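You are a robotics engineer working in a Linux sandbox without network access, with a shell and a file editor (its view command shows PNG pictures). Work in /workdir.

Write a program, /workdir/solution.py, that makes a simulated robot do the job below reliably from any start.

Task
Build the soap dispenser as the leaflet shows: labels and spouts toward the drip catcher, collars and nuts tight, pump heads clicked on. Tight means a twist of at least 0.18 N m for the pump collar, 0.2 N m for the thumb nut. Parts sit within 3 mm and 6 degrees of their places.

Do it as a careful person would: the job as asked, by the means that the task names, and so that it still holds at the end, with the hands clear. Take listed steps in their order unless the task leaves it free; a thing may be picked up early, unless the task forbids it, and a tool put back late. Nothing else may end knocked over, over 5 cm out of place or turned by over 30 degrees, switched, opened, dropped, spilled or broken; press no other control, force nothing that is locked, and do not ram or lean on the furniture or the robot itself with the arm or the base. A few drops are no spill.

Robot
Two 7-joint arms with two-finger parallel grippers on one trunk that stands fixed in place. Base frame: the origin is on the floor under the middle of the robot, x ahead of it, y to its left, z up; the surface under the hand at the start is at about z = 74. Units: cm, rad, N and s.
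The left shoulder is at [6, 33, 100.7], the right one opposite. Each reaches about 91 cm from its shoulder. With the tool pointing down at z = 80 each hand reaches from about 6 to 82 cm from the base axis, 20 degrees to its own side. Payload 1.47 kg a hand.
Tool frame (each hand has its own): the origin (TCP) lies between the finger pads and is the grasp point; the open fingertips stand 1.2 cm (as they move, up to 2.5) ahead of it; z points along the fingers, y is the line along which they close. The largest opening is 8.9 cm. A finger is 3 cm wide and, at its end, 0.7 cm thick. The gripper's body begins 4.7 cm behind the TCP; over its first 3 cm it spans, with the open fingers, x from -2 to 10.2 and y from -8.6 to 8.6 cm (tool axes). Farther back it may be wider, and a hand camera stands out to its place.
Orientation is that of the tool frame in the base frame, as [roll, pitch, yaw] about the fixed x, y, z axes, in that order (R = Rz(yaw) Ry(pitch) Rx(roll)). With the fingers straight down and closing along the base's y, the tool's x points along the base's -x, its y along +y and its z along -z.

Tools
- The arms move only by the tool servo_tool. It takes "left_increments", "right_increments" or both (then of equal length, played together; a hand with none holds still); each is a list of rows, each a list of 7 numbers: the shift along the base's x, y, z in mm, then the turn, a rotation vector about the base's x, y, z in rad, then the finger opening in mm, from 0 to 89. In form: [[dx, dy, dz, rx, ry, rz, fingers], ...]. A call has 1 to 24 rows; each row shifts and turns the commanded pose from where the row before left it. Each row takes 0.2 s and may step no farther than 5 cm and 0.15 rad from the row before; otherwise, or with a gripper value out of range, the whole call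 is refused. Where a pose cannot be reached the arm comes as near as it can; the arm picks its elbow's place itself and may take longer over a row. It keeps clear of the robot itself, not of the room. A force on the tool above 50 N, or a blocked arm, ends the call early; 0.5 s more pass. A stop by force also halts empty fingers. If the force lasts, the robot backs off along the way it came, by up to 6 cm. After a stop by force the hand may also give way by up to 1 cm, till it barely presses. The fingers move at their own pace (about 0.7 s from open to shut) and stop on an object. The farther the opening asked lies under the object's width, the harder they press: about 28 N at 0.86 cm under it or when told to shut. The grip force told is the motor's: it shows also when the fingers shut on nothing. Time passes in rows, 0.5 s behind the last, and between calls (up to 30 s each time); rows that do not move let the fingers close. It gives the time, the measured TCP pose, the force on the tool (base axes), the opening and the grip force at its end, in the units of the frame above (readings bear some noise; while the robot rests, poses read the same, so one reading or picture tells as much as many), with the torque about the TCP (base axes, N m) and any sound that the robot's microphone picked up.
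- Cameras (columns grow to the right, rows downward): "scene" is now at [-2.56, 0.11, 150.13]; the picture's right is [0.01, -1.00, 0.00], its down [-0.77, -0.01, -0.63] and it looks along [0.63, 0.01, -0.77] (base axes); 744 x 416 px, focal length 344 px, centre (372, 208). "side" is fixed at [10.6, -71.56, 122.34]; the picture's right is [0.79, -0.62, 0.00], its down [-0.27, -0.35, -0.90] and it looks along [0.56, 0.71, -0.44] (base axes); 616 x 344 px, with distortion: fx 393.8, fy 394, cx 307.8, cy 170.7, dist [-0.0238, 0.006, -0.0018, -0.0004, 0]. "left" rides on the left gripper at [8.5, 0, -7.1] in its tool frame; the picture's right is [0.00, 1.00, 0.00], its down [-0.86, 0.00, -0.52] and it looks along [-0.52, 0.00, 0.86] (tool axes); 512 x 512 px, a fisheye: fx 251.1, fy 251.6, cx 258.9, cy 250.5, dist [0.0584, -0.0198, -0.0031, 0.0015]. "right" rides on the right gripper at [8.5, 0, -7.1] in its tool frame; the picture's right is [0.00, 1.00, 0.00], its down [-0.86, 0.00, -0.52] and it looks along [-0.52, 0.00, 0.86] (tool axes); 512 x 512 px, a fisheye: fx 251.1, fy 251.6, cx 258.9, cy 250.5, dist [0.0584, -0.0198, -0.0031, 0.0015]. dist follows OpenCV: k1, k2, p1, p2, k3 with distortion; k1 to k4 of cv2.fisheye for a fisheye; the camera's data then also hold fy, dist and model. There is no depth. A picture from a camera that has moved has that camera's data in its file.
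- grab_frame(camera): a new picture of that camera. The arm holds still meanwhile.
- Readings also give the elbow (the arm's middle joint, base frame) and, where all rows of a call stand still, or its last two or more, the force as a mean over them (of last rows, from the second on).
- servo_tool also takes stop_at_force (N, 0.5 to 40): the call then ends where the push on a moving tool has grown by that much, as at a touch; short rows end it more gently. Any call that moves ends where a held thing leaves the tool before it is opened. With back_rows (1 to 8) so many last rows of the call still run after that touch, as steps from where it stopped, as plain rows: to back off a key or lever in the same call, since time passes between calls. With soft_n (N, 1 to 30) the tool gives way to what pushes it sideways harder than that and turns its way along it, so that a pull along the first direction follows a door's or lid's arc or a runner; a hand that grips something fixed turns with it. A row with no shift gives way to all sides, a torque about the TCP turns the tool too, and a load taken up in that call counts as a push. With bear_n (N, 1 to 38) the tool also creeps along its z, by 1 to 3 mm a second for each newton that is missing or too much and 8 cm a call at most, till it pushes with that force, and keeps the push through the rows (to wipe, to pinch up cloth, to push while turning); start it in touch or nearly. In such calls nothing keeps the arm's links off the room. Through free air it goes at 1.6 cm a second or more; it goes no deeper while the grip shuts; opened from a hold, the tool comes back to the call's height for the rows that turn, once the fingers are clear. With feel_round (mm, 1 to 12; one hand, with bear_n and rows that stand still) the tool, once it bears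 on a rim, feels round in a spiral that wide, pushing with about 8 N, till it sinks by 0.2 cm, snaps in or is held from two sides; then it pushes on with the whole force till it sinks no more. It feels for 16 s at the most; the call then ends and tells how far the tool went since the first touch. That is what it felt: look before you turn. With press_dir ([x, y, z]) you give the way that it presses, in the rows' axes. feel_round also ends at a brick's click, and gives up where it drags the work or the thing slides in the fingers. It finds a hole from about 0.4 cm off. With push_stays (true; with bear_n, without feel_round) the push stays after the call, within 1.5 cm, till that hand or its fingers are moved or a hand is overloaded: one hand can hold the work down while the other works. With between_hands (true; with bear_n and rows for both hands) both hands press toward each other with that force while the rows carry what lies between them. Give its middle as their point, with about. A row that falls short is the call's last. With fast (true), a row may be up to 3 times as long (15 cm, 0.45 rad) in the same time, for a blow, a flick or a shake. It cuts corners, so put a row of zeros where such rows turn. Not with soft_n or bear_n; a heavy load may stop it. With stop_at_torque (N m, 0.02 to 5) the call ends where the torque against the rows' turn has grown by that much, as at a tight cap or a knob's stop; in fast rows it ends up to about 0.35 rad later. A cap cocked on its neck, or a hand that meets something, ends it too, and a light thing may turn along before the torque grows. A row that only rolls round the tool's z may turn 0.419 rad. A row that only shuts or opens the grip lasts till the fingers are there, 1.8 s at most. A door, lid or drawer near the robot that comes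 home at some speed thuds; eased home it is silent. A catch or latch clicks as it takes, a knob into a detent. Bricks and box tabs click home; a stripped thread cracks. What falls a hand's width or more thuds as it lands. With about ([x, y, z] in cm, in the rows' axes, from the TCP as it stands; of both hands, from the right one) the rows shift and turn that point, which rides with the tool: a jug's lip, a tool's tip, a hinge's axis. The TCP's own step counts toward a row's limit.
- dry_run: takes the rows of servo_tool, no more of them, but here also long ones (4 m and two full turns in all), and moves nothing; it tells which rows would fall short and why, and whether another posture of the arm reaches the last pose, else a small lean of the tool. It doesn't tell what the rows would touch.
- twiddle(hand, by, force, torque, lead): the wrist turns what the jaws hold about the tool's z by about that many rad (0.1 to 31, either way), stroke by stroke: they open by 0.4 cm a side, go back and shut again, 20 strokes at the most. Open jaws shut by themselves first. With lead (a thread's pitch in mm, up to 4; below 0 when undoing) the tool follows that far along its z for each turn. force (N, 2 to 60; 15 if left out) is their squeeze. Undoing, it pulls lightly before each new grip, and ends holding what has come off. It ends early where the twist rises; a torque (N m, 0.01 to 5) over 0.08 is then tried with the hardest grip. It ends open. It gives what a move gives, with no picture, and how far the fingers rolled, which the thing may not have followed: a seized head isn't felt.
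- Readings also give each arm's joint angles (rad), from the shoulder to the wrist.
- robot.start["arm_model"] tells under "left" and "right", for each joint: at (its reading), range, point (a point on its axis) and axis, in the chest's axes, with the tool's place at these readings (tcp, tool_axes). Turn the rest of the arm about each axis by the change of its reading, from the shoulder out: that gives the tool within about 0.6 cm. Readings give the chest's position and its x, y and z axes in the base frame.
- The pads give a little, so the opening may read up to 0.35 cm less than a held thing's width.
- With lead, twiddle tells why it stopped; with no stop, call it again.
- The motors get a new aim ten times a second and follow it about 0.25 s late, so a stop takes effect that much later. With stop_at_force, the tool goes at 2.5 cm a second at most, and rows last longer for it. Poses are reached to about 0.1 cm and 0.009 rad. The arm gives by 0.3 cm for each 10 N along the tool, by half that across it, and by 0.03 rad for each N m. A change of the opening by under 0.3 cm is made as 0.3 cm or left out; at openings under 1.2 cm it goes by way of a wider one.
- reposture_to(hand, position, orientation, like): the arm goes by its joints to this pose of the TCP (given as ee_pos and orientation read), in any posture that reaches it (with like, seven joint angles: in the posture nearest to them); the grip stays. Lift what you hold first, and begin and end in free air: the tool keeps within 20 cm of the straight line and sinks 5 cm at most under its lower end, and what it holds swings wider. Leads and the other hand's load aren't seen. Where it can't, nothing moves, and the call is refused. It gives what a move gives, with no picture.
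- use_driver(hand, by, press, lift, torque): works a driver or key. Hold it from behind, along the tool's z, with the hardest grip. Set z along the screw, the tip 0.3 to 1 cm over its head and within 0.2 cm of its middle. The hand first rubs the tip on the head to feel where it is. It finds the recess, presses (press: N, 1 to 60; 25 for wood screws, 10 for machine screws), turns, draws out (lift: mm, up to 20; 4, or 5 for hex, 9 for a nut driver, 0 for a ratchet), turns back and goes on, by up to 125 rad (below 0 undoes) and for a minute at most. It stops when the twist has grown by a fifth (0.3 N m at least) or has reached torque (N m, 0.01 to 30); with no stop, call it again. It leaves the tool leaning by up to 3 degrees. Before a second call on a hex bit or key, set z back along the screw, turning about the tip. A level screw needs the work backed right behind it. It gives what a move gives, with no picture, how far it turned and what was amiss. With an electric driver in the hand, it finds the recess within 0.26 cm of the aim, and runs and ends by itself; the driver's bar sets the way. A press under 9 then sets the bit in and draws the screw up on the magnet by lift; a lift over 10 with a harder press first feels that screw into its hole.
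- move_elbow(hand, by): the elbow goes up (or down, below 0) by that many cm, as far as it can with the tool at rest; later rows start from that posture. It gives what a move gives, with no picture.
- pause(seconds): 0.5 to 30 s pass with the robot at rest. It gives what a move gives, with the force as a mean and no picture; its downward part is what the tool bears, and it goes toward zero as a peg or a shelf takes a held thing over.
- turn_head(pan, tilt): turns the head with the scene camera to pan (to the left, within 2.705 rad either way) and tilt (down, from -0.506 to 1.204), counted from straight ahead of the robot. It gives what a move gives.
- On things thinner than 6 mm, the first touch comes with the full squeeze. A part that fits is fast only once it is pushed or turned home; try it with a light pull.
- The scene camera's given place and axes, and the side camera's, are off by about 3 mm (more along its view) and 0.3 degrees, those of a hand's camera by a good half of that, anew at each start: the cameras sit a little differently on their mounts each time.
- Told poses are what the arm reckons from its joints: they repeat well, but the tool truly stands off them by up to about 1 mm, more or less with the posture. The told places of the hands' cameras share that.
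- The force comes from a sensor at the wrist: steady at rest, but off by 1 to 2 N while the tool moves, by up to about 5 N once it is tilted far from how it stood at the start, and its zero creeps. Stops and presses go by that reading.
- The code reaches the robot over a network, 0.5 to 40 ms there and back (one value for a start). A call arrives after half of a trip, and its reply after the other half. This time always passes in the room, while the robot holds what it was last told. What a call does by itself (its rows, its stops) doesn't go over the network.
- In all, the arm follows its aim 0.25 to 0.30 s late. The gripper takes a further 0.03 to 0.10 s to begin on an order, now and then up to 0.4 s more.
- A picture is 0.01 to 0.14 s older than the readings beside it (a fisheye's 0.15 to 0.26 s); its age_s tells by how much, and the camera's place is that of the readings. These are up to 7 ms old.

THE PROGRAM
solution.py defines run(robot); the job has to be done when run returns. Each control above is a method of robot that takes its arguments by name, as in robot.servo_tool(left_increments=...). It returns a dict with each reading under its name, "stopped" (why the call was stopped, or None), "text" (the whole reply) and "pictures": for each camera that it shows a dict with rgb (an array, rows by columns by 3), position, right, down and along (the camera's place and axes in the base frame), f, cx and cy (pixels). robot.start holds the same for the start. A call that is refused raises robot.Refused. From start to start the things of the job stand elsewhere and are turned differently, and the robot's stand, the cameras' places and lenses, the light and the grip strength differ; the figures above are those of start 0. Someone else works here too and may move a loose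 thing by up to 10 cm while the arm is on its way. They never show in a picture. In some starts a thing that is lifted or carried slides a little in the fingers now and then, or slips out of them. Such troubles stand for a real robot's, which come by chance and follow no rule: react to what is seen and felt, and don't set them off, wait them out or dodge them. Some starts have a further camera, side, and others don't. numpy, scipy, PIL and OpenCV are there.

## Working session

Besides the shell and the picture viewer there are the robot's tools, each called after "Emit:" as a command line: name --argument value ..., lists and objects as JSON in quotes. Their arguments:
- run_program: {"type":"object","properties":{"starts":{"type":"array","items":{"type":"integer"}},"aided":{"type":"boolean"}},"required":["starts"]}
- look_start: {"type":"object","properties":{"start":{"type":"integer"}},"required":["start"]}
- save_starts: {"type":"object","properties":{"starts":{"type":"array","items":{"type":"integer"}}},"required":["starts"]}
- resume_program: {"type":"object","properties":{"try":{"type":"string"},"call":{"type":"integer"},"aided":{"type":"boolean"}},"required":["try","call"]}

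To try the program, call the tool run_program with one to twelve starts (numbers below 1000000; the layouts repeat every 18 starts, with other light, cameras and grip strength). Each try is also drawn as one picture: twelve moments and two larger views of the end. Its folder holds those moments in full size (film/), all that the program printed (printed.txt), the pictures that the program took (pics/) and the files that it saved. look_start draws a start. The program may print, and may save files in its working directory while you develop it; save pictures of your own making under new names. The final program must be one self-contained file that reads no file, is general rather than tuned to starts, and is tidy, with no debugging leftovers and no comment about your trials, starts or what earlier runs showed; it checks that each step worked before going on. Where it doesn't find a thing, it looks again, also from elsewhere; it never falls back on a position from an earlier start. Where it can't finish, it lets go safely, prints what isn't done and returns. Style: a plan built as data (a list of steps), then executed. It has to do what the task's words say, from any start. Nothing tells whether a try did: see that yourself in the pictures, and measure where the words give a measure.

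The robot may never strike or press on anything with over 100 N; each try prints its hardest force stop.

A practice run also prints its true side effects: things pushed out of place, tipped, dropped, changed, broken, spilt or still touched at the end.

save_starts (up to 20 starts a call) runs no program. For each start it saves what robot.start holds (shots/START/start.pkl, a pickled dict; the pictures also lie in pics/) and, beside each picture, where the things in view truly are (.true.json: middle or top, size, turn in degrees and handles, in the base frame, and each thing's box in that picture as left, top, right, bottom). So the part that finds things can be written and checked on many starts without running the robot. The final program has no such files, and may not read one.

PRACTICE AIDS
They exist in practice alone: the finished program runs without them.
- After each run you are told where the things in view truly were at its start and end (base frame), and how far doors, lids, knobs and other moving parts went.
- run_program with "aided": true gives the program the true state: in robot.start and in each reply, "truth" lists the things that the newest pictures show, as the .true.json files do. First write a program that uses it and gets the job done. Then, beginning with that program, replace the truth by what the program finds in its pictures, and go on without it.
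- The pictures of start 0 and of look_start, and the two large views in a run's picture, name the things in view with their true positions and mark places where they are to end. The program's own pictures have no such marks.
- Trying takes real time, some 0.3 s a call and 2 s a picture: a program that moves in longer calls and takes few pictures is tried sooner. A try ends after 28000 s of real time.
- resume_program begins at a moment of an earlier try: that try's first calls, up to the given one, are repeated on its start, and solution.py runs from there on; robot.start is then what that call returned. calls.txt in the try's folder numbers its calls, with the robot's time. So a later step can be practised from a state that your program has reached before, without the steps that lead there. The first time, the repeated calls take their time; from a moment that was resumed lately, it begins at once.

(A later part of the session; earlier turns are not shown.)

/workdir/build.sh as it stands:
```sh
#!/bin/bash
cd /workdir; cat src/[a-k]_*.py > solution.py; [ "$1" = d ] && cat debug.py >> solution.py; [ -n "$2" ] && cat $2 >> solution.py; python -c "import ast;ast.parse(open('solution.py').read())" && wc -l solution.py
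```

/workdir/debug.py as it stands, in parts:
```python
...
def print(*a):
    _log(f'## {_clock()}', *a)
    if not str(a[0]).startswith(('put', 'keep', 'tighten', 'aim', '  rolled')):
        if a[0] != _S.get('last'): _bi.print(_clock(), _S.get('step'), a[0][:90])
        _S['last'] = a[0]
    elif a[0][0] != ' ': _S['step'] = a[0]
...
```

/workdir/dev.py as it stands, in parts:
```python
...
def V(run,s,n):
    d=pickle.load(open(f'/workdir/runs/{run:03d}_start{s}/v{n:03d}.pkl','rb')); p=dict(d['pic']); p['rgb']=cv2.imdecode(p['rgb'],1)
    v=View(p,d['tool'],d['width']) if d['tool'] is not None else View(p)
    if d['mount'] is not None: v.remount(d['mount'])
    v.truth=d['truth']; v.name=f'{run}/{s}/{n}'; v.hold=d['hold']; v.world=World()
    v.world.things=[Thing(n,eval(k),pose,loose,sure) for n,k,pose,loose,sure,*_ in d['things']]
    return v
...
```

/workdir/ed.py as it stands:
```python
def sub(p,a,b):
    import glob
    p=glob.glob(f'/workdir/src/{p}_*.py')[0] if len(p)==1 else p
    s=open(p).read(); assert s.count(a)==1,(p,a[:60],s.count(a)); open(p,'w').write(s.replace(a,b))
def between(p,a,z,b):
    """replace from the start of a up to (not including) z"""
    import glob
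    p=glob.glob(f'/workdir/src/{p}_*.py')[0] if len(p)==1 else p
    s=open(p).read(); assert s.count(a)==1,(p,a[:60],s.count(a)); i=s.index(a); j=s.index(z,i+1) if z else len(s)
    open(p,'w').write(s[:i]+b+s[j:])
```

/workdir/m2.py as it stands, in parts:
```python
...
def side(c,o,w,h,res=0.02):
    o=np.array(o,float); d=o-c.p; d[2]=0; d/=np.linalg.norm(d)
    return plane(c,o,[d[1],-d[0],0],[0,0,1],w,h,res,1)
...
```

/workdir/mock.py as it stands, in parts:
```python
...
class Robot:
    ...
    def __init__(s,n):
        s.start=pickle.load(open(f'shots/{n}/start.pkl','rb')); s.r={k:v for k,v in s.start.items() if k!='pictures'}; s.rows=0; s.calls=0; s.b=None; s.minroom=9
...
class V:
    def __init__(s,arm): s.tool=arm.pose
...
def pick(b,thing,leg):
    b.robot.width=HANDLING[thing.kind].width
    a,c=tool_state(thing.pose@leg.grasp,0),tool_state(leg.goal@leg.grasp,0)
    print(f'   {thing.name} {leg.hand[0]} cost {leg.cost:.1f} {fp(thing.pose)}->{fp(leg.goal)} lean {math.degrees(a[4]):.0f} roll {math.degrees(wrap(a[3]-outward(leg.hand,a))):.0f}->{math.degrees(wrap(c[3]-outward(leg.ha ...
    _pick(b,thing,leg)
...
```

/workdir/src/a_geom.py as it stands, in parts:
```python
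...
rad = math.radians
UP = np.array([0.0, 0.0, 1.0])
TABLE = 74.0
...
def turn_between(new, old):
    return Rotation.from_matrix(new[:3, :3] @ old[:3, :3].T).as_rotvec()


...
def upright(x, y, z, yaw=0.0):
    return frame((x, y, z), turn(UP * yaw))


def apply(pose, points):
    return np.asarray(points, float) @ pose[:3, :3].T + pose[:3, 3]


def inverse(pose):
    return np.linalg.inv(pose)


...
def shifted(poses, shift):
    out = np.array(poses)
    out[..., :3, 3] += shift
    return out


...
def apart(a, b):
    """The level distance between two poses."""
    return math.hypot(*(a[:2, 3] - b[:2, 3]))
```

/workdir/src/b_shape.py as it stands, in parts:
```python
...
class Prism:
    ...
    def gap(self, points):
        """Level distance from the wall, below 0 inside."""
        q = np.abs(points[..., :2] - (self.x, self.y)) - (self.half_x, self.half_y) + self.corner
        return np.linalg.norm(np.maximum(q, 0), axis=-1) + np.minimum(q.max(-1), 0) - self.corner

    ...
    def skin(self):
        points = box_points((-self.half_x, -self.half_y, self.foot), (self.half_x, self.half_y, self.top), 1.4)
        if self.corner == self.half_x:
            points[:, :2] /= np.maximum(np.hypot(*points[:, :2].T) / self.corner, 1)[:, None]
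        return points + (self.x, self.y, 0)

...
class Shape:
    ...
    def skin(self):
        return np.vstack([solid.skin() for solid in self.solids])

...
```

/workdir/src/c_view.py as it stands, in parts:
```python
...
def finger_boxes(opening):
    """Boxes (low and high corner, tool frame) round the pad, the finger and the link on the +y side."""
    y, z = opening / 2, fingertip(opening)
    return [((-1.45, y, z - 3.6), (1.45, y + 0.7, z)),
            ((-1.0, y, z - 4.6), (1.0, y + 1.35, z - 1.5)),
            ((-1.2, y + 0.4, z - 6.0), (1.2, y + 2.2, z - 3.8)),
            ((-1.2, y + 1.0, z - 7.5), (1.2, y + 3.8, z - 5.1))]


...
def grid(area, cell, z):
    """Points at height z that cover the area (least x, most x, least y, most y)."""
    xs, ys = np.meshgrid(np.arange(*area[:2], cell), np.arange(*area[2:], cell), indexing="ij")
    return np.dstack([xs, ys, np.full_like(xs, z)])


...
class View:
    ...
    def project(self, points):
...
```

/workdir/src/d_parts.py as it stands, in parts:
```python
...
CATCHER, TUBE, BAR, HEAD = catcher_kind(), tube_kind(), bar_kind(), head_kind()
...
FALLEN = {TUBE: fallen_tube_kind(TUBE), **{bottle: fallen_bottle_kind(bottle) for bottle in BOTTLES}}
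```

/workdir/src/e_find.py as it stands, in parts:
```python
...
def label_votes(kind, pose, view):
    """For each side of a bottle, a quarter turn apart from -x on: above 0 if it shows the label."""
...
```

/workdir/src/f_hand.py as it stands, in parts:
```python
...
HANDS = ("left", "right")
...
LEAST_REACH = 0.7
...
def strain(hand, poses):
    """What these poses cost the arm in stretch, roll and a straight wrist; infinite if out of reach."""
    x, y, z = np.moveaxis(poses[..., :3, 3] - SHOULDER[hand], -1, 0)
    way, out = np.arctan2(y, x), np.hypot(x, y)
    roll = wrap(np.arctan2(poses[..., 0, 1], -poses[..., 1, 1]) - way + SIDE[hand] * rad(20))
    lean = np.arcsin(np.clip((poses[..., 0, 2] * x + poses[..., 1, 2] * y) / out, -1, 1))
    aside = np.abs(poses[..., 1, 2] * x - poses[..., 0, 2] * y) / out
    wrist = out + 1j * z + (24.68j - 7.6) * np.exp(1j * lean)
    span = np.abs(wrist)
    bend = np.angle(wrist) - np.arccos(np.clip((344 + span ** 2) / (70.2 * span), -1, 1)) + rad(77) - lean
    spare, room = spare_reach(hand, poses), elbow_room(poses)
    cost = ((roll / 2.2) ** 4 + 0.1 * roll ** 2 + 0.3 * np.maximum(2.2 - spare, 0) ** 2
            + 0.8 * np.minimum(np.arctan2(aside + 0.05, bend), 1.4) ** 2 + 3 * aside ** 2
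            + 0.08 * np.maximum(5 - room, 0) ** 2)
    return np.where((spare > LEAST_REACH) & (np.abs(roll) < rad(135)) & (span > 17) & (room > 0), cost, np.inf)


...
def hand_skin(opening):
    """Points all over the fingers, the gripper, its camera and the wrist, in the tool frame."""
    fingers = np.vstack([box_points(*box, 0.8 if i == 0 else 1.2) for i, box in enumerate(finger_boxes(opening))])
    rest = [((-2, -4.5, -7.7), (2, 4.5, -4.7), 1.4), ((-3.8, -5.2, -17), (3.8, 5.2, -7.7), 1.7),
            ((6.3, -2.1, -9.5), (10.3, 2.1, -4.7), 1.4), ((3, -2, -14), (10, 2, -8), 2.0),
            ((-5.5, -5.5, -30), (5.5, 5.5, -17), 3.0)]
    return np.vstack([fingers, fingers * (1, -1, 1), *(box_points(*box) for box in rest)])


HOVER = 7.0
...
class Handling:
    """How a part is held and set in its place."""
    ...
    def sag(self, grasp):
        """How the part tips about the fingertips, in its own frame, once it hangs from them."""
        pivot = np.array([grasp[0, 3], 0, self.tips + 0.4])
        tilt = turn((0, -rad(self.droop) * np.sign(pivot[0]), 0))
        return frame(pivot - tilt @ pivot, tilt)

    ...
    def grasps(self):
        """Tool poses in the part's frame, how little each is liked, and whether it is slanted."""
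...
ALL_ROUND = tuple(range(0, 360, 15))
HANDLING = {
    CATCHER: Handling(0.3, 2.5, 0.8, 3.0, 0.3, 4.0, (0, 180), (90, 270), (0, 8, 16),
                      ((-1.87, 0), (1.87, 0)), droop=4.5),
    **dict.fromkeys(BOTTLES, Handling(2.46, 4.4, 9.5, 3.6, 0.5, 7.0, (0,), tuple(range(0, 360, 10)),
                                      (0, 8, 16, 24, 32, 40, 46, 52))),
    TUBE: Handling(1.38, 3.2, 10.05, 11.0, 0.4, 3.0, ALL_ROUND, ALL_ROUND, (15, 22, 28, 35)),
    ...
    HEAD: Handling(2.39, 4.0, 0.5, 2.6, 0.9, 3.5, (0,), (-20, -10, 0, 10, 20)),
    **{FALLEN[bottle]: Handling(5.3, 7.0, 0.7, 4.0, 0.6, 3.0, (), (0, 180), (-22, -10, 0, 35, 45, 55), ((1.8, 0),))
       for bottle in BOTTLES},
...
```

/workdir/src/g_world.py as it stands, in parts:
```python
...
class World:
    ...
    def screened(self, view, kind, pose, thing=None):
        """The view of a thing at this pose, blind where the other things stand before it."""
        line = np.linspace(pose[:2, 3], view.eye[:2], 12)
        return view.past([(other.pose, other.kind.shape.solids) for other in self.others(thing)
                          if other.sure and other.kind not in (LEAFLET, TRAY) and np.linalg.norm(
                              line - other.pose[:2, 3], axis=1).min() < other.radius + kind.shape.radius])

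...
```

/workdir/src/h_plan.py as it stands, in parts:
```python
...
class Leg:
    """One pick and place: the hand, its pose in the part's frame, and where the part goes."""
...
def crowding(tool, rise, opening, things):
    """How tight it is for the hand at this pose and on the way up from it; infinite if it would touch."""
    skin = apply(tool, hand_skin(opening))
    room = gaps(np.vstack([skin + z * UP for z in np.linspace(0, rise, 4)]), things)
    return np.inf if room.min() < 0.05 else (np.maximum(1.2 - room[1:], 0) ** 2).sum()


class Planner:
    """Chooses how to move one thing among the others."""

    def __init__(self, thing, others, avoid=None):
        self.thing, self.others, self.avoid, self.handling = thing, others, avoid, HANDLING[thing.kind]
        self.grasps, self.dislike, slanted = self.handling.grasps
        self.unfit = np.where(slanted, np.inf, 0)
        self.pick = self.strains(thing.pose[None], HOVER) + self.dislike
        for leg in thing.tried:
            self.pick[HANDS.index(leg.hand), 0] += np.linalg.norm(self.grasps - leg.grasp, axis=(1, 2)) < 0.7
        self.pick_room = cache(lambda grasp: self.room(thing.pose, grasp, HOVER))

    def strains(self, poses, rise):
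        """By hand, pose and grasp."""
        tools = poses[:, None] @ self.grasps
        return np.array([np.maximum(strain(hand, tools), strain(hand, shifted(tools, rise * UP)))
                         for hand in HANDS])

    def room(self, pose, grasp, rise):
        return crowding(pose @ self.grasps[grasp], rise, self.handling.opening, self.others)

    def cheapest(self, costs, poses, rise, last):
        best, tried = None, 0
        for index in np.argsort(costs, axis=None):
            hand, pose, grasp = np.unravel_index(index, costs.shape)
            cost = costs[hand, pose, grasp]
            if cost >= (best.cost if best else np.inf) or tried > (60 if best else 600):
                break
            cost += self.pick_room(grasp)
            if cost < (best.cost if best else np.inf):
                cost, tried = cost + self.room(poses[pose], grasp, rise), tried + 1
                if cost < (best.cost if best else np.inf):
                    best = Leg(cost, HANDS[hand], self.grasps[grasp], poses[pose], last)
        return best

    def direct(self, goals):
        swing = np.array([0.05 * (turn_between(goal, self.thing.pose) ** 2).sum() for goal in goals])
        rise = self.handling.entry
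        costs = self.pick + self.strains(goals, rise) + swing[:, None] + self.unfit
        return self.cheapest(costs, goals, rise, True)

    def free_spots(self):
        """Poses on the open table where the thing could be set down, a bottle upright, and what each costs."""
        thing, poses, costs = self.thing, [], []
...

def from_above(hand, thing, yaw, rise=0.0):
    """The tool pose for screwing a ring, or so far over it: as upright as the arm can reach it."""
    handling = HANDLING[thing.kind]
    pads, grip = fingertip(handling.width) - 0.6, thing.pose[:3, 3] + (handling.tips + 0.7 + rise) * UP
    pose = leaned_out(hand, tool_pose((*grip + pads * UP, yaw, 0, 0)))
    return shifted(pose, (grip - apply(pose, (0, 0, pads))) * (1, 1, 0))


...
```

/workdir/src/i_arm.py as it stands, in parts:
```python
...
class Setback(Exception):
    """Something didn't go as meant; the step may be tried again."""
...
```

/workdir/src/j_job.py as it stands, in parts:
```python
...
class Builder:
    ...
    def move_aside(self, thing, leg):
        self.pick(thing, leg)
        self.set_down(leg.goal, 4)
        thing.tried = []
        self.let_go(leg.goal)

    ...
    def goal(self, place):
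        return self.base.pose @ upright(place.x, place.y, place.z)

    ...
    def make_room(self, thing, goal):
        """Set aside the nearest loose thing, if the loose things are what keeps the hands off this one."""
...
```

```bash
cd /workdir && cp -r src src_021 && cat > e1.py <<'EOF'
from ed import *
sub('c','''    """Boxes (low and high corner, tool frame) round the pad, the finger and the link on the +y side."""''','''    """Boxes (low and high corner, tool frame) round the pad, the finger and the links on the +y side."""''')
sub('c','''            ((-1.2, y + 1.0, z - 7.5), (1.2, y + 3.8, z - 5.1))]''','''            ((-1.2, y + 1.0, z - 7.5), (1.2, y + 3.8, z - 5.1)),
            ((-1.2, y + 3.0, z - 9.5), (1.2, min(y + 5.2, 8.7), -3.8 - 0.035 * opening ** 2))]''')
sub('f','((-2, -4.5, -7.7), (2, 4.5, -4.7), 1.4)','((-2, -5.05, -7.7), (2, 5.05, -4.7), 1.4)')
sub('f','''    return np.where((spare > LEAST_REACH) & (np.abs(roll) < rad(135)) & (span > 17) & (room > 0), cost, np.inf)
''','''    forearm = poses[..., 2, 3] - 24.68 * poses[..., 2, 2] - 7.6 * np.sin(lean) - TABLE
    possible = (spare > LEAST_REACH) & (np.abs(roll) < rad(135)) & (span > 17) & (room > 0) & (forearm > 14)
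    return np.where(possible, cost, np.inf)
''')
between('f','    **{FALLEN[bottle]: Handling','}\n','''    **{FALLEN[bottle]: Handling(5.35, 7.0, 1.3, 4.0, 0.6, 3.0, (), (0, 180), (0, 35, 45, 55), ((1.8, 0),))
       for bottle in BOTTLES},
    FALLEN[TUBE]: Handling(1.38, 3.2, 0.15, 11.0, 0.5, 3.0, ALL_ROUND, (0, 180), (-18, -10, 0, 35, 45),
                           ((5.3, 0),)),
''')
between('h','    def __init__(self, thing, others, avoid=None):','def from_above','''    def __init__(self, thing, others, avoid=None):
        self.thing, self.others, self.avoid, self.handling = thing, others, avoid, HANDLING[thing.kind]
        self.grasps, self.dislike, slanted = self.handling.grasps
        self.carried = np.array([inverse(self.handling.sag(grasp)) @ grasp for grasp in self.grasps])
        self.unfit = np.where(slanted, np.inf, 0)
        self.pick = strains(thing.pose[None], self.grasps, HOVER) + self.dislike
        for leg in thing.tried:
            self.pick[HANDS.index(leg.hand), 0] += np.linalg.norm(self.grasps - leg.grasp, axis=(1, 2)) < 0.7
        self.pick_room = cache(lambda grasp: self.room(thing.pose @ self.grasps[grasp], HOVER))

    def room(self, tool, rise):
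        return crowding(tool, rise, self.handling.opening, self.others)

    def cheapest(self, costs, poses, rise, last):
        best, tried = None, 0
        for index in np.argsort(costs, axis=None):
            hand, pose, grasp = np.unravel_index(index, costs.shape)
            cost = costs[hand, pose, grasp]
            if cost >= (best.cost if best else np.inf) or tried > (60 if best else 600):
                break
            cost += self.pick_room(grasp)
            if cost < (best.cost if best else np.inf):
                cost, tried = cost + self.room(poses[pose] @ self.carried[grasp], rise), tried + 1
                if cost < (best.cost if best else np.inf):
                    best = Leg(cost, HANDS[hand], self.grasps[grasp], poses[pose], last)
        return best

    def direct(self, goals):
        swing = np.array([0.05 * (turn_between(goal, self.thing.pose) ** 2).sum() for goal in goals])
        rise = self.handling.entry
        costs = self.pick + strains(goals, self.carried, rise) + swing[:, None] + self.unfit
        return self.cheapest(costs, goals, rise, True)

    def free_spots(self, standing=False):
        """Poses on the open table where the thing could be set down, or stood up, and what each costs."""
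        thing, poses, costs = self.thing, [], []
        kind = thing.part if standing else thing.kind
        outline = kind.shape.skin[::3]
        for x, y, _ in grid((35, 62, -42, 55), 5, 0).reshape(-1, 3):
            for yaw in np.arange(0, math.pi if kind.period == math.pi else 2 * math.pi, math.pi / 6):
                pose = upright(x, y, TABLE, yaw)
                points = apply(pose, outline)
                room = np.array([points[:, 0].min() - 24] + [
                    min(solid.gap(apply(inverse(other.pose), points)).min() for solid in other.kind.shape.solids[:2])
                    - (9 if other is self.avoid else 4 if other.kind.shape.height > 4 else 0)
                    for other in self.others if apart(other.pose, pose) < 12 + other.radius + thing.radius])
                if room.min() > 1.5:
                    poses.append(pose @ kind.attitude @ inverse(thing.kind.attitude))
                    costs.append((np.maximum(5 - room, 0) ** 2).sum() / 10 + 0.02 * apart(pose, thing.pose))
        return np.reshape(poses, (-1, 4, 4)), np.array(costs)

    def aside(self, goals=None, standing=False):
        """A leg to a free spot; with goals, to one from which a second leg reaches them."""
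        poses, costs = self.free_spots(standing)
        if self.thing.kind is TUBE or not len(poses):
            return None
        rest = strains(poses, self.carried, HOVER)
        if goals is not None:
            put = strains(goals, self.carried, self.handling.entry) + self.dislike + self.unfit
            onward = np.full(put.shape, np.inf)
            for index in np.argsort(put, axis=None)[:min(200, np.isfinite(put).sum())]:
                at = np.unravel_index(index, put.shape)
                onward[at] = put[at] + self.room(goals[at[1]] @ self.carried[at[2]], self.handling.entry)
            costs = costs + (rest + onward.min(1, keepdims=True, initial=np.inf)).min((0, 2))
        return self.cheapest(self.pick + rest + costs[:, None] + 2, poses, HOVER, False)

    def toward(self, goal):
        """The next leg that brings the thing toward its goal, or None. A fallen bottle is stood up first."""
        if self.handling.turns:
            goals = np.array([goal @ upright(0, 0, 0, rad(angle)) for angle in self.handling.turns])
            goals = goals @ inverse(self.thing.kind.attitude)
            legs = [self.direct(goals)]
        else:
            goals, legs = self.free_spots(standing=True)[0], [self.aside(standing=True)]
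        if not legs[0] or legs[0].cost > (9 if self.thing.kind.standing else 6):
            legs.append(self.aside(goals))
        return min(filter(None, legs), key=lambda leg: leg.cost, default=None)


''')
sub('h','''class Planner:''','''def strains(poses, grasps, rise):
    """By hand, pose of the part and grasp."""
    tools = poses[:, None] @ grasps
    return np.array([np.maximum(strain(hand, tools), strain(hand, shifted(tools, rise * UP))) for hand in HANDS])


class Planner:''')
EOF
python e1.py && ./build.sh && (python mock.py 0 1 2 3 4 5 6 7 8 > m1.txt & python mock.py 9 10 11 12 13 14 15 16 17 > m2.txt; wait; cat m1.txt m2.txt)
```

```text
1881 solution.py
== start 0
   rows 1957 calls 205 cpu 5
== start 1
   lock bar r cost 7.8 (77,-3 y-14)->(45,23 y0) lean 25 roll 51->33 ASIDE
   rows 1977 calls 212 cpu 9
== start 2
   rows 1970 calls 205 cpu 7
== start 3
   J7 -3.1029221257488953
   J7 -3.1029221257488953
   J7 -3.1029221257488953
   J7 -3.1029221257488953
   J7 -3.0499257922972345
   J7 -2.944115360618264
   rows 1965 calls 208 cpu 6
== start 4
   J7 -3.1959551731625266
   J7 -3.1959551731625266
   J7 -3.1959551731625266
   J7 -3.1959551731625266
   J7 -3.142843984188225
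   J7 -3.0366725206619285
   J7 -2.9305677414450866
   shampoo l cost 5.1 (90,16 y141)->(65,2 y-0) lean 46 roll 33->-93 
   rows 1951 calls 203 cpu 7
== start 5
   rows 2004 calls 206 cpu 7
== start 6
   J7 2.9225729079990166
   J7 2.9225729079990166
   J7 2.9225729079990166
   J7 2.8620452098248657
   shampoo l cost 6.2 (90,11 y124)->(60,38 y150) lean 46 roll -2->5 ASIDE
   conditioner l cost 5.9 (72,20 y-144)->(65,-10 y0) lean 40 roll -93->77 
   rows 1940 calls 209 cpu 8
== start 7
   rows 1939 calls 203 cpu 6
== start 8
   body wash l cost 3.7 (77,4 y170)->(40,-2 y120) lean 16 roll 2->-24 ASIDE
   rows 2094 calls 218 cpu 11
== start 9
   rows 2012 calls 207 cpu 5
== start 10
   J7 -2.9092935616673845
   J7 -2.9092935616673845
   J7 -2.9092935616673845
   J7 -2.861159985743599
   shampoo l cost 5.7 (84,47 y-131)->(65,12 y-0) lean 40 roll -52->110 
   rows 1988 calls 206 cpu 6
== start 11
  again: no hand gets at the drip catcher
  again: no hand gets at the drip catcher
  again: no hand gets at the drip catcher
  again: no hand gets at the drip catcher
  again: no hand gets at the drip catcher
  again: no hand gets at the drip catcher
  again: no hand gets at the drip catcher
  again: no hand gets at the drip catcher
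  again: no hand gets at the drip catcher
  again: no hand gets at the drip catcher
put the drip catcher in place
Traceback (most recent call last):
  File "<string>", line 1741, in put
  File "<string>", line 1721, in make_room
Setback: no hand gets at the drip catcher
   rows 68 calls 4 cpu 14
== start 12
   conditioner l cost 3.1 (75,29 y-152)->(55,28 y-90) lean 8 roll -49->16 ASIDE
   rows 2023 calls 212 cpu 8
== start 13
   rows 1947 calls 205 cpu 6
== start 14
   J7 3.1383296229343878
   J7 3.1383296229343878
   J7 3.1383296229343878
   J7 3.073510807203163
   J7 2.943877645461354
   shampoo l cost 3.9 (85,28 y-163)->(60,28 y180) lean 24 roll 11->-5 ASIDE
   conditioner l cost 3.5 (82,36 y-173)->(60,28 y150) lean 16 roll 5->-25 ASIDE
   rows 2167 calls 229 cpu 11
== start 15
   J7 -2.89085097807433
   J7 -2.89085097807433
   J7 -2.89085097807433
   rows 1982 calls 204 cpu 7
== start 16
   J7 -2.8857436280216286
   lock bar l cost 5.3 (78,22 y-5)->(60,33 y90) lean -0 roll -86->0 ASIDE
   rows 2015 calls 214 cpu 7
== start 17
   rows 1942 calls 202 cpu 5
```

```bash
cd /workdir && cat > e1.py <<'EOF'
from ed import *
between('j','    def make_room(self, thing, goal):','    def keep_in_reach','''    def make_room(self, thing, goal):
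        """Set a loose thing aside, if the loose things are what keeps the hands off this one or off its goal."""
        def distance(other):
            return min(apart(other.pose, thing.pose), apart(other.pose, goal)) - other.radius - thing.radius

        def possible_without(gone):
            return Planner(thing, [other for other in others if other not in gone]).toward(goal)

        others = sorted(self.world.others(thing), key=distance)
        near = [other for other in others if other.loose and distance(other) < 10]
        if possible_without(near):
            for other in sorted(near, key=lambda other: not possible_without([other])):
                leg = Planner(other, self.world.others(other), avoid=thing).aside()
                if leg:
                    return self.move_aside(other, leg)
        raise Setback(f"no hand gets at the {thing.name}")

''')
EOF
python e1.py && ./build.sh && python mock.py 11 | cut -c1-120
```

```text
1886 solution.py
== start 11
   body wash r cost 2.1 (48,8 y-116)->(45,8 y-90) lean 0 roll 10->34 ASIDE
   drip catcher l cost 1.7 (53,41 y130)->(59,10 y-0) lean 0 roll 33->-66 
   shampoo l cost 0.2 (76,24 y-54)->(65,17 y-0) lean 8 roll -37->25 
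   conditioner l cost 1.8 (84,38 y150)->(65,10 y-0) lean 24 roll 17->-109 
   body wash l cost 0.3 (45,8 y-90)->(65,3 y-0) lean 0 roll -57->27 
   pump tube r cost 0.8 (74,-17 y-165)->(65,17 y-135) lean 28 roll 2->5 
   pump tube r cost 0.5 (75,-22 y-165)->(65,10 y-150) lean 15 roll 6->-6 
   pump tube r cost 0.4 (77,-28 y-165)->(65,3 y-150) lean 15 roll 11->-2 
   pump collar l cost 1.3 (61,-16 y-171)->(65,17 y-120) lean 10 roll -39->-15 
   pump collar r cost 1.1 (62,-23 y-171)->(65,10 y-135) lean 15 roll -1->9 
   pump collar r cost 1.0 (63,-29 y-171)->(65,3 y-150) lean 5 roll 20->13 
   lock bar l cost 0.6 (65,58 y-97)->(65,10 y180) lean 0 roll -30->-69 
   thumb nut r cost 1.1 (63,-35 y-171)->(65,-2 y165) lean 0 roll 86->33 
   thumb nut r cost 2.9 (55,-36 y-171)->(65,23 y150) lean 30 roll 103->17 
   pump head l cost 0.8 (55,-24 y9)->(65,17 y-0) lean 15 roll 38->-5 
   pump head r cost 0.9 (56,-30 y9)->(65,10 y-0) lean 15 roll 6->-36 
   pump head r cost 0.8 (54,-17 y9)->(65,3 y-0) lean 5 roll -9->-32 
   rows 2129 calls 219 cpu 8
```

```bash
cd /workdir && cat lg.sh; ./lg.sh 020 7 300 400 190 | head -70
```

```text
#!/bin/bash
# lg.sh run start t0 t1 [width] : compact log between two robot times (J=1 keeps the joints)
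R='s/ j [-0-9.,]* e [0-9]*//'; [ -n "$J" ] && R='s/XX//'
awk -v a=$3 -v b=$4 '{ if ($1 ~ /^\[/ && $2 ~ /^[0-9.]+$/) t=$2; if (t>=a && t<=b) print }' runs/$(printf %03d $1)_start$2/log.txt | sed -e 's/ servo / /' -e "$R" -e 's/stopped in row/row/; s/ (\(left\|right\) hand)//; s/^\[[0-9]*\] look/  look/; s/^\[[0-9]*\] //' | cut -c1-${5:-170}
303.6 r n3 bear=8 feel=3 p 70.07,-11.52,87.22 a 36.8,-1,-1.3 F 0,0.2,-1.8 w 2.48 the right tool went since the first touch: [-0.16, 0.34, -1.91] row 3: it sank and bears again, or is held fr
305.1 r n5 stop=4 p 70.09,-11.52,87.21 a 36.8,-0.9,-1.3 F 0.2,0.2,-1.8 w 2.48 row 5: TOUCH
   lower over 0.28 goal [ 70.07 -11.52  86.93]
306.7 r n3  p 70.09,-11.52,87.21 a 36.8,-0.9,-1.2 F -0.1,0,-0.2 w 4.44
309.3 r n10  p 70.13,-11.49,94.18 a 36.8,-0.9,-1.2 F -0.5,0.4,-0.2 w 4.44
  look v044 right
   confirm body wash m0.61 s0.86 (70.11,-11.94,75.20 y0.1 t0.0) -> (70.12,-11.79,75.20 y0.1 t0.0) TRUE [70.0, -11.9] z[75.2, 86.2] y0.0 t0
   base m0.57 s0.46 (70.07,-4.89,74.00 y-0.0 t0.0)
312.7 r n13  p 48.81,-18.84,91.59 a 18.5,20.6,-0.1 F -0.4,0.2,-0.3 w 4.44
314.3 r n3  p 48.82,-18.84,91.59 a 18.4,20.6,-0.1 F -0.3,0.2,-0.2 w 8.88
  look v045 right
   pin body wash True m0.67 s0.24 (70.44,-11.92,75.20 y1.0 t0.0) TRUE [70.0, -11.9] z[75.2, 86.2] y0.0 t0
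   label body wash True (70.44,-11.92,75.20 y1.0 t0.0) TRUE [70.0, -11.9] z[75.2, 86.2] y0.0 t0
## 314.3 put the shampoo tube in place
   plan pump tube 0.1s 0.7 r True (70.09,2.06,76.70 y30.1 t0.0) [ 0. 22.  0.] 30
   plan pump tube 0.1s 0.7 r True (70.09,2.06,76.70 y30.1 t0.0) [ 0. 22.  0.] 30
   plan pump tube 0.1s 0.5 r True (70.09,2.06,76.70 y30.1 t0.0) [ 0. 15.  0.] 30
318.4 r n16  p 80.46,-29.02,94.45 a 0.1,15.1,0 F -0.4,0.5,-0.3 w 3.16
  look v046 right
   pin pump tube True m0.61 s1.00 (80.80,-28.99,74.60 y0.0 t0.0) TRUE [80.7, -29.0] z[74.6, 88.1] y176.0 t0
320.2 r n5  p 80.69,-28.99,93.42 a 0.1,15.1,0 F -0.6,0,0.1 w 3.16
324.2 r n17 stop=6 p 80.7,-28.98,87.41 a 0.1,15.1,0 F -0.5,0.5,0 w 3.16
   lower over -0.04 goal [ 80.66 -28.99  87.45]
  look v047 right
   pin pump tube True m0.68 s1.00 (80.80,-28.97,74.60 y0.0 t0.0) TRUE [80.7, -29.0] z[74.6, 88.1] y176.0 t0
325.6 r n3  p 80.7,-28.98,87.44 a 0.1,15.1,0 F -0.3,0.6,0.3 w 1.4
  look v048 right
   pin pump tube True m0.60 s0.53 (80.82,-28.95,74.60 y0.0 t0.0) TRUE [80.7, -29.0] z[74.6, 88.1] y176.0 t0
   gauge TUBE m0.70 s0.51 tool shift [-0.08 -0.    0.04] rot [-0.    0.95  0.  ]
328.1 r n9  p 80.67,-28.99,94.46 a 0.1,15.1,0 F -0.5,0.4,0.1 w 1.4
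332.7 r n20  p 67.38,0.5,100.59 a 29.9,15,-0.2 F -0.2,0,-0.1 w 1.4
  look v049 right
   gauge TUBE m0.63 s0.51 tool shift [0.01 0.01 0.04] rot [-0.02 -0.12 -0.  ]
   held pump tube  (67.48,0.54,87.75 y29.7 t0.2) TRUE [67.4, 0.5] z[87.7, 101.2] y-154.0 t0
335.3 r n9  p 70.01,1.96,100.47 a 29.9,15,-0.2 F -0.2,0.3,-0.2 w 1.4
340.7 r n24 stop=5 p 70.04,1.98,89.95 a 30.4,14.9,-0.1 F -0.2,0.5,0.2 w 1.4
342.7 r n9 stop=5 p 70.07,2,89.55 a 30.4,14.9,-0.2 F -0.4,0.3,0.9 w 1.4 row 7: TOUCH
   lower over 0.01 goal [70.04  2.01 89.54]
344.1 r n3  p 70.07,2,89.55 a 30.4,14.9,-0.2 F -0.3,0.4,0.2 w 3.16
346.6 r n10  p 70.04,1.97,96.55 a 30.4,14.9,-0.2 F -0.1,0.5,-0.2 w 3.16
  look v050 right
   confirm pump tube m0.58 s1.00 (70.09,2.06,76.70 y30.1 t0.0) -> (70.18,2.06,76.70 y30.1 t0.0) TRUE [70.1, 2.0] z[76.7, 90.2] y-154.0 t0
   base m0.71 s0.43 (70.07,-4.89,74.00 y-0.1 t0.0)
## 346.6 put the conditioner tube in place
   plan pump tube 0.1s 0.7 r True (70.10,-4.94,76.70 y30.1 t0.0) [ 0. 22.  0.] 30
   plan pump tube 0.1s 0.6 r True (70.10,-4.94,76.70 y15.1 t0.0) [15. 22. -0.] 30
350.4 r n14  p 80.95,-23.58,94.53 a 15,22,0.5 F -0.1,0.4,-0.1 w 3.16
  look v051 right
   pin pump tube True m0.65 s1.00 (81.14,-23.45,74.60 y0.0 t0.0) TRUE [81.1, -23.5] z[74.6, 88.1] y176.0 t0
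352.1 r n5  p 80.96,-23.48,93.47 a 15.1,22,-0 F 0,0.3,0 w 3.16
356.1 r n17 stop=6 p 80.93,-23.54,87.53 a 15.1,22,-0 F -0.3,0.4,0 w 3.16
   lower over 0.00 goal [ 80.93 -23.5   87.53]
  look v052 right
   pin pump tube True m0.70 s1.00 (81.17,-23.46,74.60 y0.0 t0.0) TRUE [81.1, -23.5] z[74.6, 88.1] y176.0 t0
357.6 r n3  p 80.93,-23.54,87.52 a 15.1,22,-0 F 0,0.3,0.4 w 1.4
  look v053 right
   pin pump tube True m0.68 s0.49 (81.16,-23.42,74.60 y0.0 t0.0) TRUE [81.1, -23.5] z[74.6, 88.1] y176.0 t0
   gauge TUBE m0.79 s0.48 tool shift [-0.03 -0.    0.  ] rot [-0.22  1.2  -0.  ]
360.1 r n9  p 80.94,-23.55,94.54 a 15.1,22,-0 F 0,0,-0.3 w 1.4
364.1 r n17  p 67.31,-6.61,100.57 a 30.2,22.1,-0 F -0.2,0.3,0 w 1.4
  look v054 right
   gauge TUBE m0.69 s0.45 tool shift [ 0.04  0.01 -0.01] rot [ 0.17 -0.38  0.  ]
   held pump tube  (67.52,-6.42,87.65 y15.1 t0.1) TRUE [67.4, -6.6] z[87.7, 101.2] y-169.0 t0
366.6 r n9  p 69.96,-5.06,100.59 a 30.2,22.1,-0 F -0.3,0.3,-0.2 w 1.4
372.0 r n24 stop=5 p 69.93,-5.05,90.02 a 30.2,22.1,-0 F -0.5,0.2,-0.2 w 1.4
374.0 r n9 stop=5 p 69.96,-5.02,89.6 a 30.2,22.1,-0 F -0.3,0.3,0.6 w 1.4 row 8: TOUCH
   lower over -0.02 goal [69.92 -5.07 89.62]
375.4 r n3  p 69.96,-5.02,89.6 a 30.2,22.1,-0 F -0.3,0.4,0.1 w 3.16
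378.0 r n10  p 69.93,-5.09,96.6 a 30.2,22.1,-0 F -0.5,0.2,0.2 w 3.16
  look v055 right
```

```bash
cd /workdir && ./lg.sh 20 7 295 400 170 | head -60
```

```text
296.1 l n3  p 55.16,44.62,76.9 a -1.1,-0.1,-0.1 F 0.3,0.1,1.5 w 5.4
  look v043 left
   pin shampoo True m0.65 s0.64 (53.37,44.65,74.00 y-1.2 t0.0) TRUE [54.3, 44.5] z[74.0, 79.4] y179.0 t90
298.6 l n9  p 55.16,44.6,83.91 a -1.1,-0.1,-0.1 F 0.2,-0.1,-2.7 w 5.4
303.5 l n20  p 46.72,37.93,84.45 a -0.2,89.9,0 F -0.1,0.2,-1.9 w 5.4
  look v044 left
   sinking FALLEN[SHAMPOO] 0.14
   held shampoo  (49.62,37.92,82.66 y-71.1 t90.0) TRUE [47.0, 37.8] z[78.1, 89.2] y-180.0 t0
305.3 l n6  p 49.76,37.99,84.44 a -0.2,89.9,-0 F -0.2,0.1,-2.1 w 5.4
309.2 l n19 stop=5 p 49.79,38.06,80.33 a -0.1,89.7,-0.1 F -0.3,0.7,0.9 w 5.4 row 17: TOUCH
   lower over -0.12 goal [49.77 38.01 80.45]
310.6 l n3  p 49.79,38.06,80.32 a -0.2,89.8,-0.1 F -0.1,0.1,0.7 w 6.96
313.1 l n10  p 49.73,37.98,87.34 a -0.2,89.8,-0.1 F -0.3,0.1,0.6 w 6.96
  look v045 left
   confirm shampoo m0.78 s0.70 (50.00,38.00,74.00 y0.0 t0.0) -> (49.73,37.99,74.00 y-1.1 t0.0) TRUE [50.1, 37.9] z[74.0, 85.0] y-180.0 t0
   base m0.74 s0.53 (69.46,-4.54,74.00 y-0.5 t0.0)
319.5 l n22  p 42.02,46.01,105.96 a 0.3,15.3,-0.1 F 0.2,0.2,0 w 6.96
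324.8 l repos n0  p 41.99,46.05,106.03 a -0.1,14.9,0 F 0.1,0.3,0.2 w 6.96
328.4 l n15  p 32.96,47.52,90.4 a 28.4,20.2,-0.1 F 0.2,0.2,-0.1 w 6.96
329.7 l n3  p 32.96,47.52,90.4 a 28.4,20.2,-0.1 F 0.4,0.2,0.1 w 8.84
  look v046 left
   label shampoo False (49.73,37.99,74.00 y-1.1 t0.0) TRUE [50.1, 37.9] z[74.0, 85.0] y-180.0 t0
333.6 l n16  p 53.77,22.49,92.86 a 22.5,-0,0.1 F 0.4,0.1,0 w 8.84
  look v047 left
   label shampoo False (49.73,37.99,74.00 y-1.1 t0.0) TRUE [50.1, 37.9] z[74.0, 85.0] y-180.0 t0
337.9 l n18  p 32.96,33.32,92.93 a -57.3,0.1,0.1 F 0.5,0.1,0.2 w 8.84
  look v048 left
   label shampoo False (49.73,37.99,74.00 y-1.1 t0.0) TRUE [50.1, 37.9] z[74.0, 85.0] y-180.0 t0
341.5 l n15  p 54.51,53.8,92.89 a -28,-0.1,-0.2 F 0.3,-0.1,0 w 8.84
  look v049 left
   label shampoo False (49.73,37.99,74.00 y-1.1 t0.0) TRUE [50.1, 37.9] z[74.0, 85.0] y-180.0 t0
345.4 l n16  p 42.06,46,105.98 a -0.1,14.8,0.1 F 0.2,0.1,-0.1 w 8.84
350.8 r n24  p 35.64,22.81,94.49 a 61.9,30,-0 F -0.2,0.1,0.3 w 8.88
352.4 r n5  p 35.65,22.81,89.63 a 62,30,-0 F -0.3,0.2,0.1 w 8.88
  look v050 right
   label shampoo False (49.73,37.99,74.00 y-1.1 t0.0) TRUE [50.1, 37.9] z[74.0, 85.0] y-180.0 t0
355.6 r n13  p 58.86,20.74,90.43 a 61.8,20,0.1 F -0.3,0.2,0 w 8.88
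  look v051 right
   label shampoo False (49.73,37.99,74.00 y-1.1 t0.0) TRUE [50.1, 37.9] z[74.0, 85.0] y-180.0 t0
   find_label shampoo False 0.5s
361.7 r n24  p 42.41,-44.11,105.98 a 1.7,15.2,0.2 F -0.2,0,0.1 w 8.88
363.1 r n4  p 41.99,-45.9,105.95 a -0.1,15.1,0 F -0.4,0.4,0.2 w 8.88
366.5 l n14  p 49.73,38.02,92.95 a -10.9,0.3,-0.1 F 0.4,0.1,0 w 4.36
  look v052 left
   pin shampoo True m0.80 s1.00 (50.18,38.00,74.00 y-0.3 t0.0) TRUE [50.1, 37.9] z[74.0, 85.0] y-180.0 t0
368.2 l n5  p 50.2,37.97,92.03 a -10.4,-0,0.3 F 0.2,0,0 w 4.36
372.3 l n18 stop=6 p 50.24,37.98,85.95 a -10.4,-0,0.2 F 0.3,0,-0.1 w 4.36
   lower over -0.04 goal [50.18 38.   85.99]
  look v053 left
   pin shampoo True m0.79 s0.86 (50.13,38.00,74.00 y-0.3 t0.0) TRUE [50.1, 37.9] z[74.0, 85.0] y-180.0 t0
374.0 l n3  p 50.23,38,85.96 a -10.4,0.1,-0.1 F 0.3,-0.2,0.2 w 2.48
  look v054 left
   pin shampoo True m0.76 s0.70 (50.12,37.97,74.00 y-0.2 t0.0) TRUE [50.1, 37.9] z[74.0, 85.0] y-180.0 t0
376.4 l n9  p 50.21,37.97,93 a -10.4,0.1,0.1 F 0.4,-0.2,-2.7 w 2.48
379.2 l n11  p 43.26,39.28,89.95 a -10,-0,-0 F 0.3,-0.1,-2.4 w 2.48
  look v055 left
   sinking SHAMPOO 0.04
   held shampoo  (43.13,39.27,77.99 y0.2 t0.1) TRUE [43.1, 39.2] z[78.0, 89.0] y-180.0 t0
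381.9 l n10  p 50.14,37.99,89.94 a -10,-0,-0 F 0.3,-0.2,-2.6 w 2.48
385.7 l n19 stop=5 p 50.19,38.05,85.98 a -10,-0,-0 F 0.4,0,-2.4 w 2.48 row 16: TOUCH
```

```bash
cd /workdir && cat dev.py && cat > t30.py <<'EOF'
from dev import *
ims=[]
for n in range(46,52):
    v=V(20,7,n); th=[t for t in v.world.things if t.name=='shampoo'][0]
    for pose in (th.pose, upright(50.1,37.95,74,0)):
        print(n,label_votes(th.kind,pose,v.world.screened(v,th.kind,pose,th)).round(2),end=' ')
    print()
    c=v.project(np.array([[50.1,37.9,79]]))[0].astype(int)
    im=np.pad(v.rgb,((90,90),(90,90),(0,0)))[c[1]:c[1]+180,c[0]:c[0]+180]
    ims.append(cv2.resize(im.astype(np.uint8),None,fx=2,fy=2))
cv2.imwrite('v/lab.png',np.vstack([np.hstack(ims[:3]),np.hstack(ims[3:])])[...,::-1])
EOF
python t30.py
```

```text
import glob,pickle,os,sys,time
exec(''.join(open(f).read() for f in sorted(glob.glob('/workdir/src/[a-k]_*.py'))))
np.set_printoptions(precision=3,suppress=True,linewidth=200)
RUN={int(d.split('start')[1]):d for d in glob.glob('/workdir/runs/01[12]_start*')}
def loadf(f):
    d=pickle.load(open(f,'rb')); s=d['state']; p=d['pic']
    if p.get('model')!='fisheye': v=View(p); v.hand='scene'
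    else:
        h=min(('left','right'),key=lambda h:np.linalg.norm(np.array(p['position'])-s[h+'_ee_pos']))
        v=View(p,frame(s[h+'_ee_pos'],Rotation.from_euler('xyz',s[h+'_orientation']).as_matrix()),s[h+'_grip_width']); v.hand=h
    v.truth=d.get('truth'); v.name=os.path.basename(f)[:-4]
    return v
def load(s,n): return loadf(f'{RUN[s]}/{n}.pkl')
def truth(s): return pickle.load(open(RUN[s]+'/all_truth.pkl','rb'))
def tile(ims,cols,out):
    h=max(i.shape[0] for i in ims); w=max(i.shape[1] for i in ims)
    W=np.zeros(((len(ims)+cols-1)//cols*h,cols*w,3),np.uint8)
    for k,i in enumerate(ims): W[k//cols*h:k//cols*h+i.shape[0],k%cols*w:k%cols*w+i.shape[1]]=i
    cv2.imwrite(out,W)
def draw(v,shape,pose,size=380,text='',gain=1,pad=10):
    E=shape.edges(apply(inverse(pose),v.eye)); uv=v.project(apply(pose,E[:,:3]))
    c=(uv.min(0)+uv.max(0))/2; half=(uv.max(0)-uv.min(0)).max()/2+pad; sc=size/2/half
    M=np.array([[sc,0,size/2-sc*c[0]],[0,sc,size/2-sc*c[1]]])
    im=np.ascontiguousarray(np.clip(cv2.warpAffine(v.rgb*gain,M,(size,size),flags=cv2.INTER_CUBIC),0,255).astype(np.uint8)[:,:,::-1])
    for p,ok in zip(uv,v.sample(v.clear,uv)): cv2.circle(im,tuple(((M@[*p,1])*16).astype(int)),20,(0,0,255) if ok>.99 else (255,0,0),-1,cv2.LINE_AA,4)
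    cv2.putText(im,text or v.name,(3,14),0,0.5,(0,255,255),1)
    return im
CAL=pickle.load(open('/workdir/cal.pkl','rb')) if os.path.exists('/workdir/cal.pkl') else {}
def cv(s,n):
    v=load(s,n); return v.remount(CAL[s][v.hand])
def tpose(t):
    x,y,_=t['centre']; z=t['foot_top_z'][0]; yaw=rad(t['yaw']+90)
    if 'head' in t['name']: x,y=x+2*math.cos(yaw),y+2*math.sin(yaw)
    return upright(x,y,z,yaw)
def tps(s,n): return sorted([tpose(t) for t in truth(s) if n in t['name']],key=lambda p:p[1,3])
def V(run,s,n):
    d=pickle.load(open(f'/workdir/runs/{run:03d}_start{s}/v{n:03d}.pkl','rb')); p=dict(d['pic']); p['rgb']=cv2.imdecode(p['rgb'],1)
    v=View(p,d['tool'],d['width']) if d['tool'] is not None else View(p)
    if d['mount'] is not None: v.remount(d['mount'])
    v.truth=d['truth']; v.name=f'{run}/{s}/{n}'; v.hold=d['hold']; v.world=World()
    v.world.things=[Thing(n,eval(k),pose,loose,sure) for n,k,pose,loose,sure,*_ in d['things']]
    return v
def named(v,name,near=None):
    c=[t for t in v.world.things if name in t.name]
    return min(c,key=lambda t:np.linalg.norm(t.pose[:2,3]-(v.tool[:2,3] if near is None else near)))
def draw2(v,shape,pose,size=420,text='',gain=1.0,pad=10,reach=2):
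    """model points coloured by how well they are borne out"""
    pts,nr,off,st=v.find_edges(shape,pose,reach); E=shape.edges(apply(inverse(pose),v.eye)); al=v.project(apply(pose,E[:,:3])); uv=v.project(pts)
    c=(al.min(0)+al.max(0))/2; half=(al.max(0)-al.min(0)).max()/2+pad; sc=size/2/half
    M=np.array([[sc,0,size/2-sc*c[0]],[0,sc,size/2-sc*c[1]]])
    im=np.ascontiguousarray(np.clip(cv2.warpAffine(255*(v.rgb/255)**(1/gain),M,(size,size),flags=cv2.INTER_CUBIC),0,255).astype(np.uint8)[:,:,::-1])
    for p,o,s in zip(uv,off,st):
        q=s*np.exp(-.5*(o/.9)**2); cv2.circle(im,tuple(((M@[*p,1])*16).astype(int)),24,(0,int(255*q),int(255*(1-q))),-1,cv2.LINE_AA,4)
    cv2.putText(im,text or v.name,(3,14),0,0.5,(0,255,255),1)
    return im
46 [-0.9  0.   0.  -0.9] 46 [-0.91  0.    0.   -0.91] 
47 [ 0.   -0.9  -0.92  0.  ] 47 [ 0.   -0.92  0.87  0.  ] 
48 [-0.88 -0.92  0.    0.  ] 48 [-0.94 -0.88  0.    0.  ] 
49 [ 0.    0.   -0.87 -0.89] 49 [ 0.    0.    0.91 -0.88] 
50 [-0.9 -0.9  0.   0. ] 50 [-0.96 -0.86  0.    0.  ] 
51 [ 0.   -0.9  -0.43  0.  ] 51 [ 0.   -0.93  0.83  0.  ] 
```

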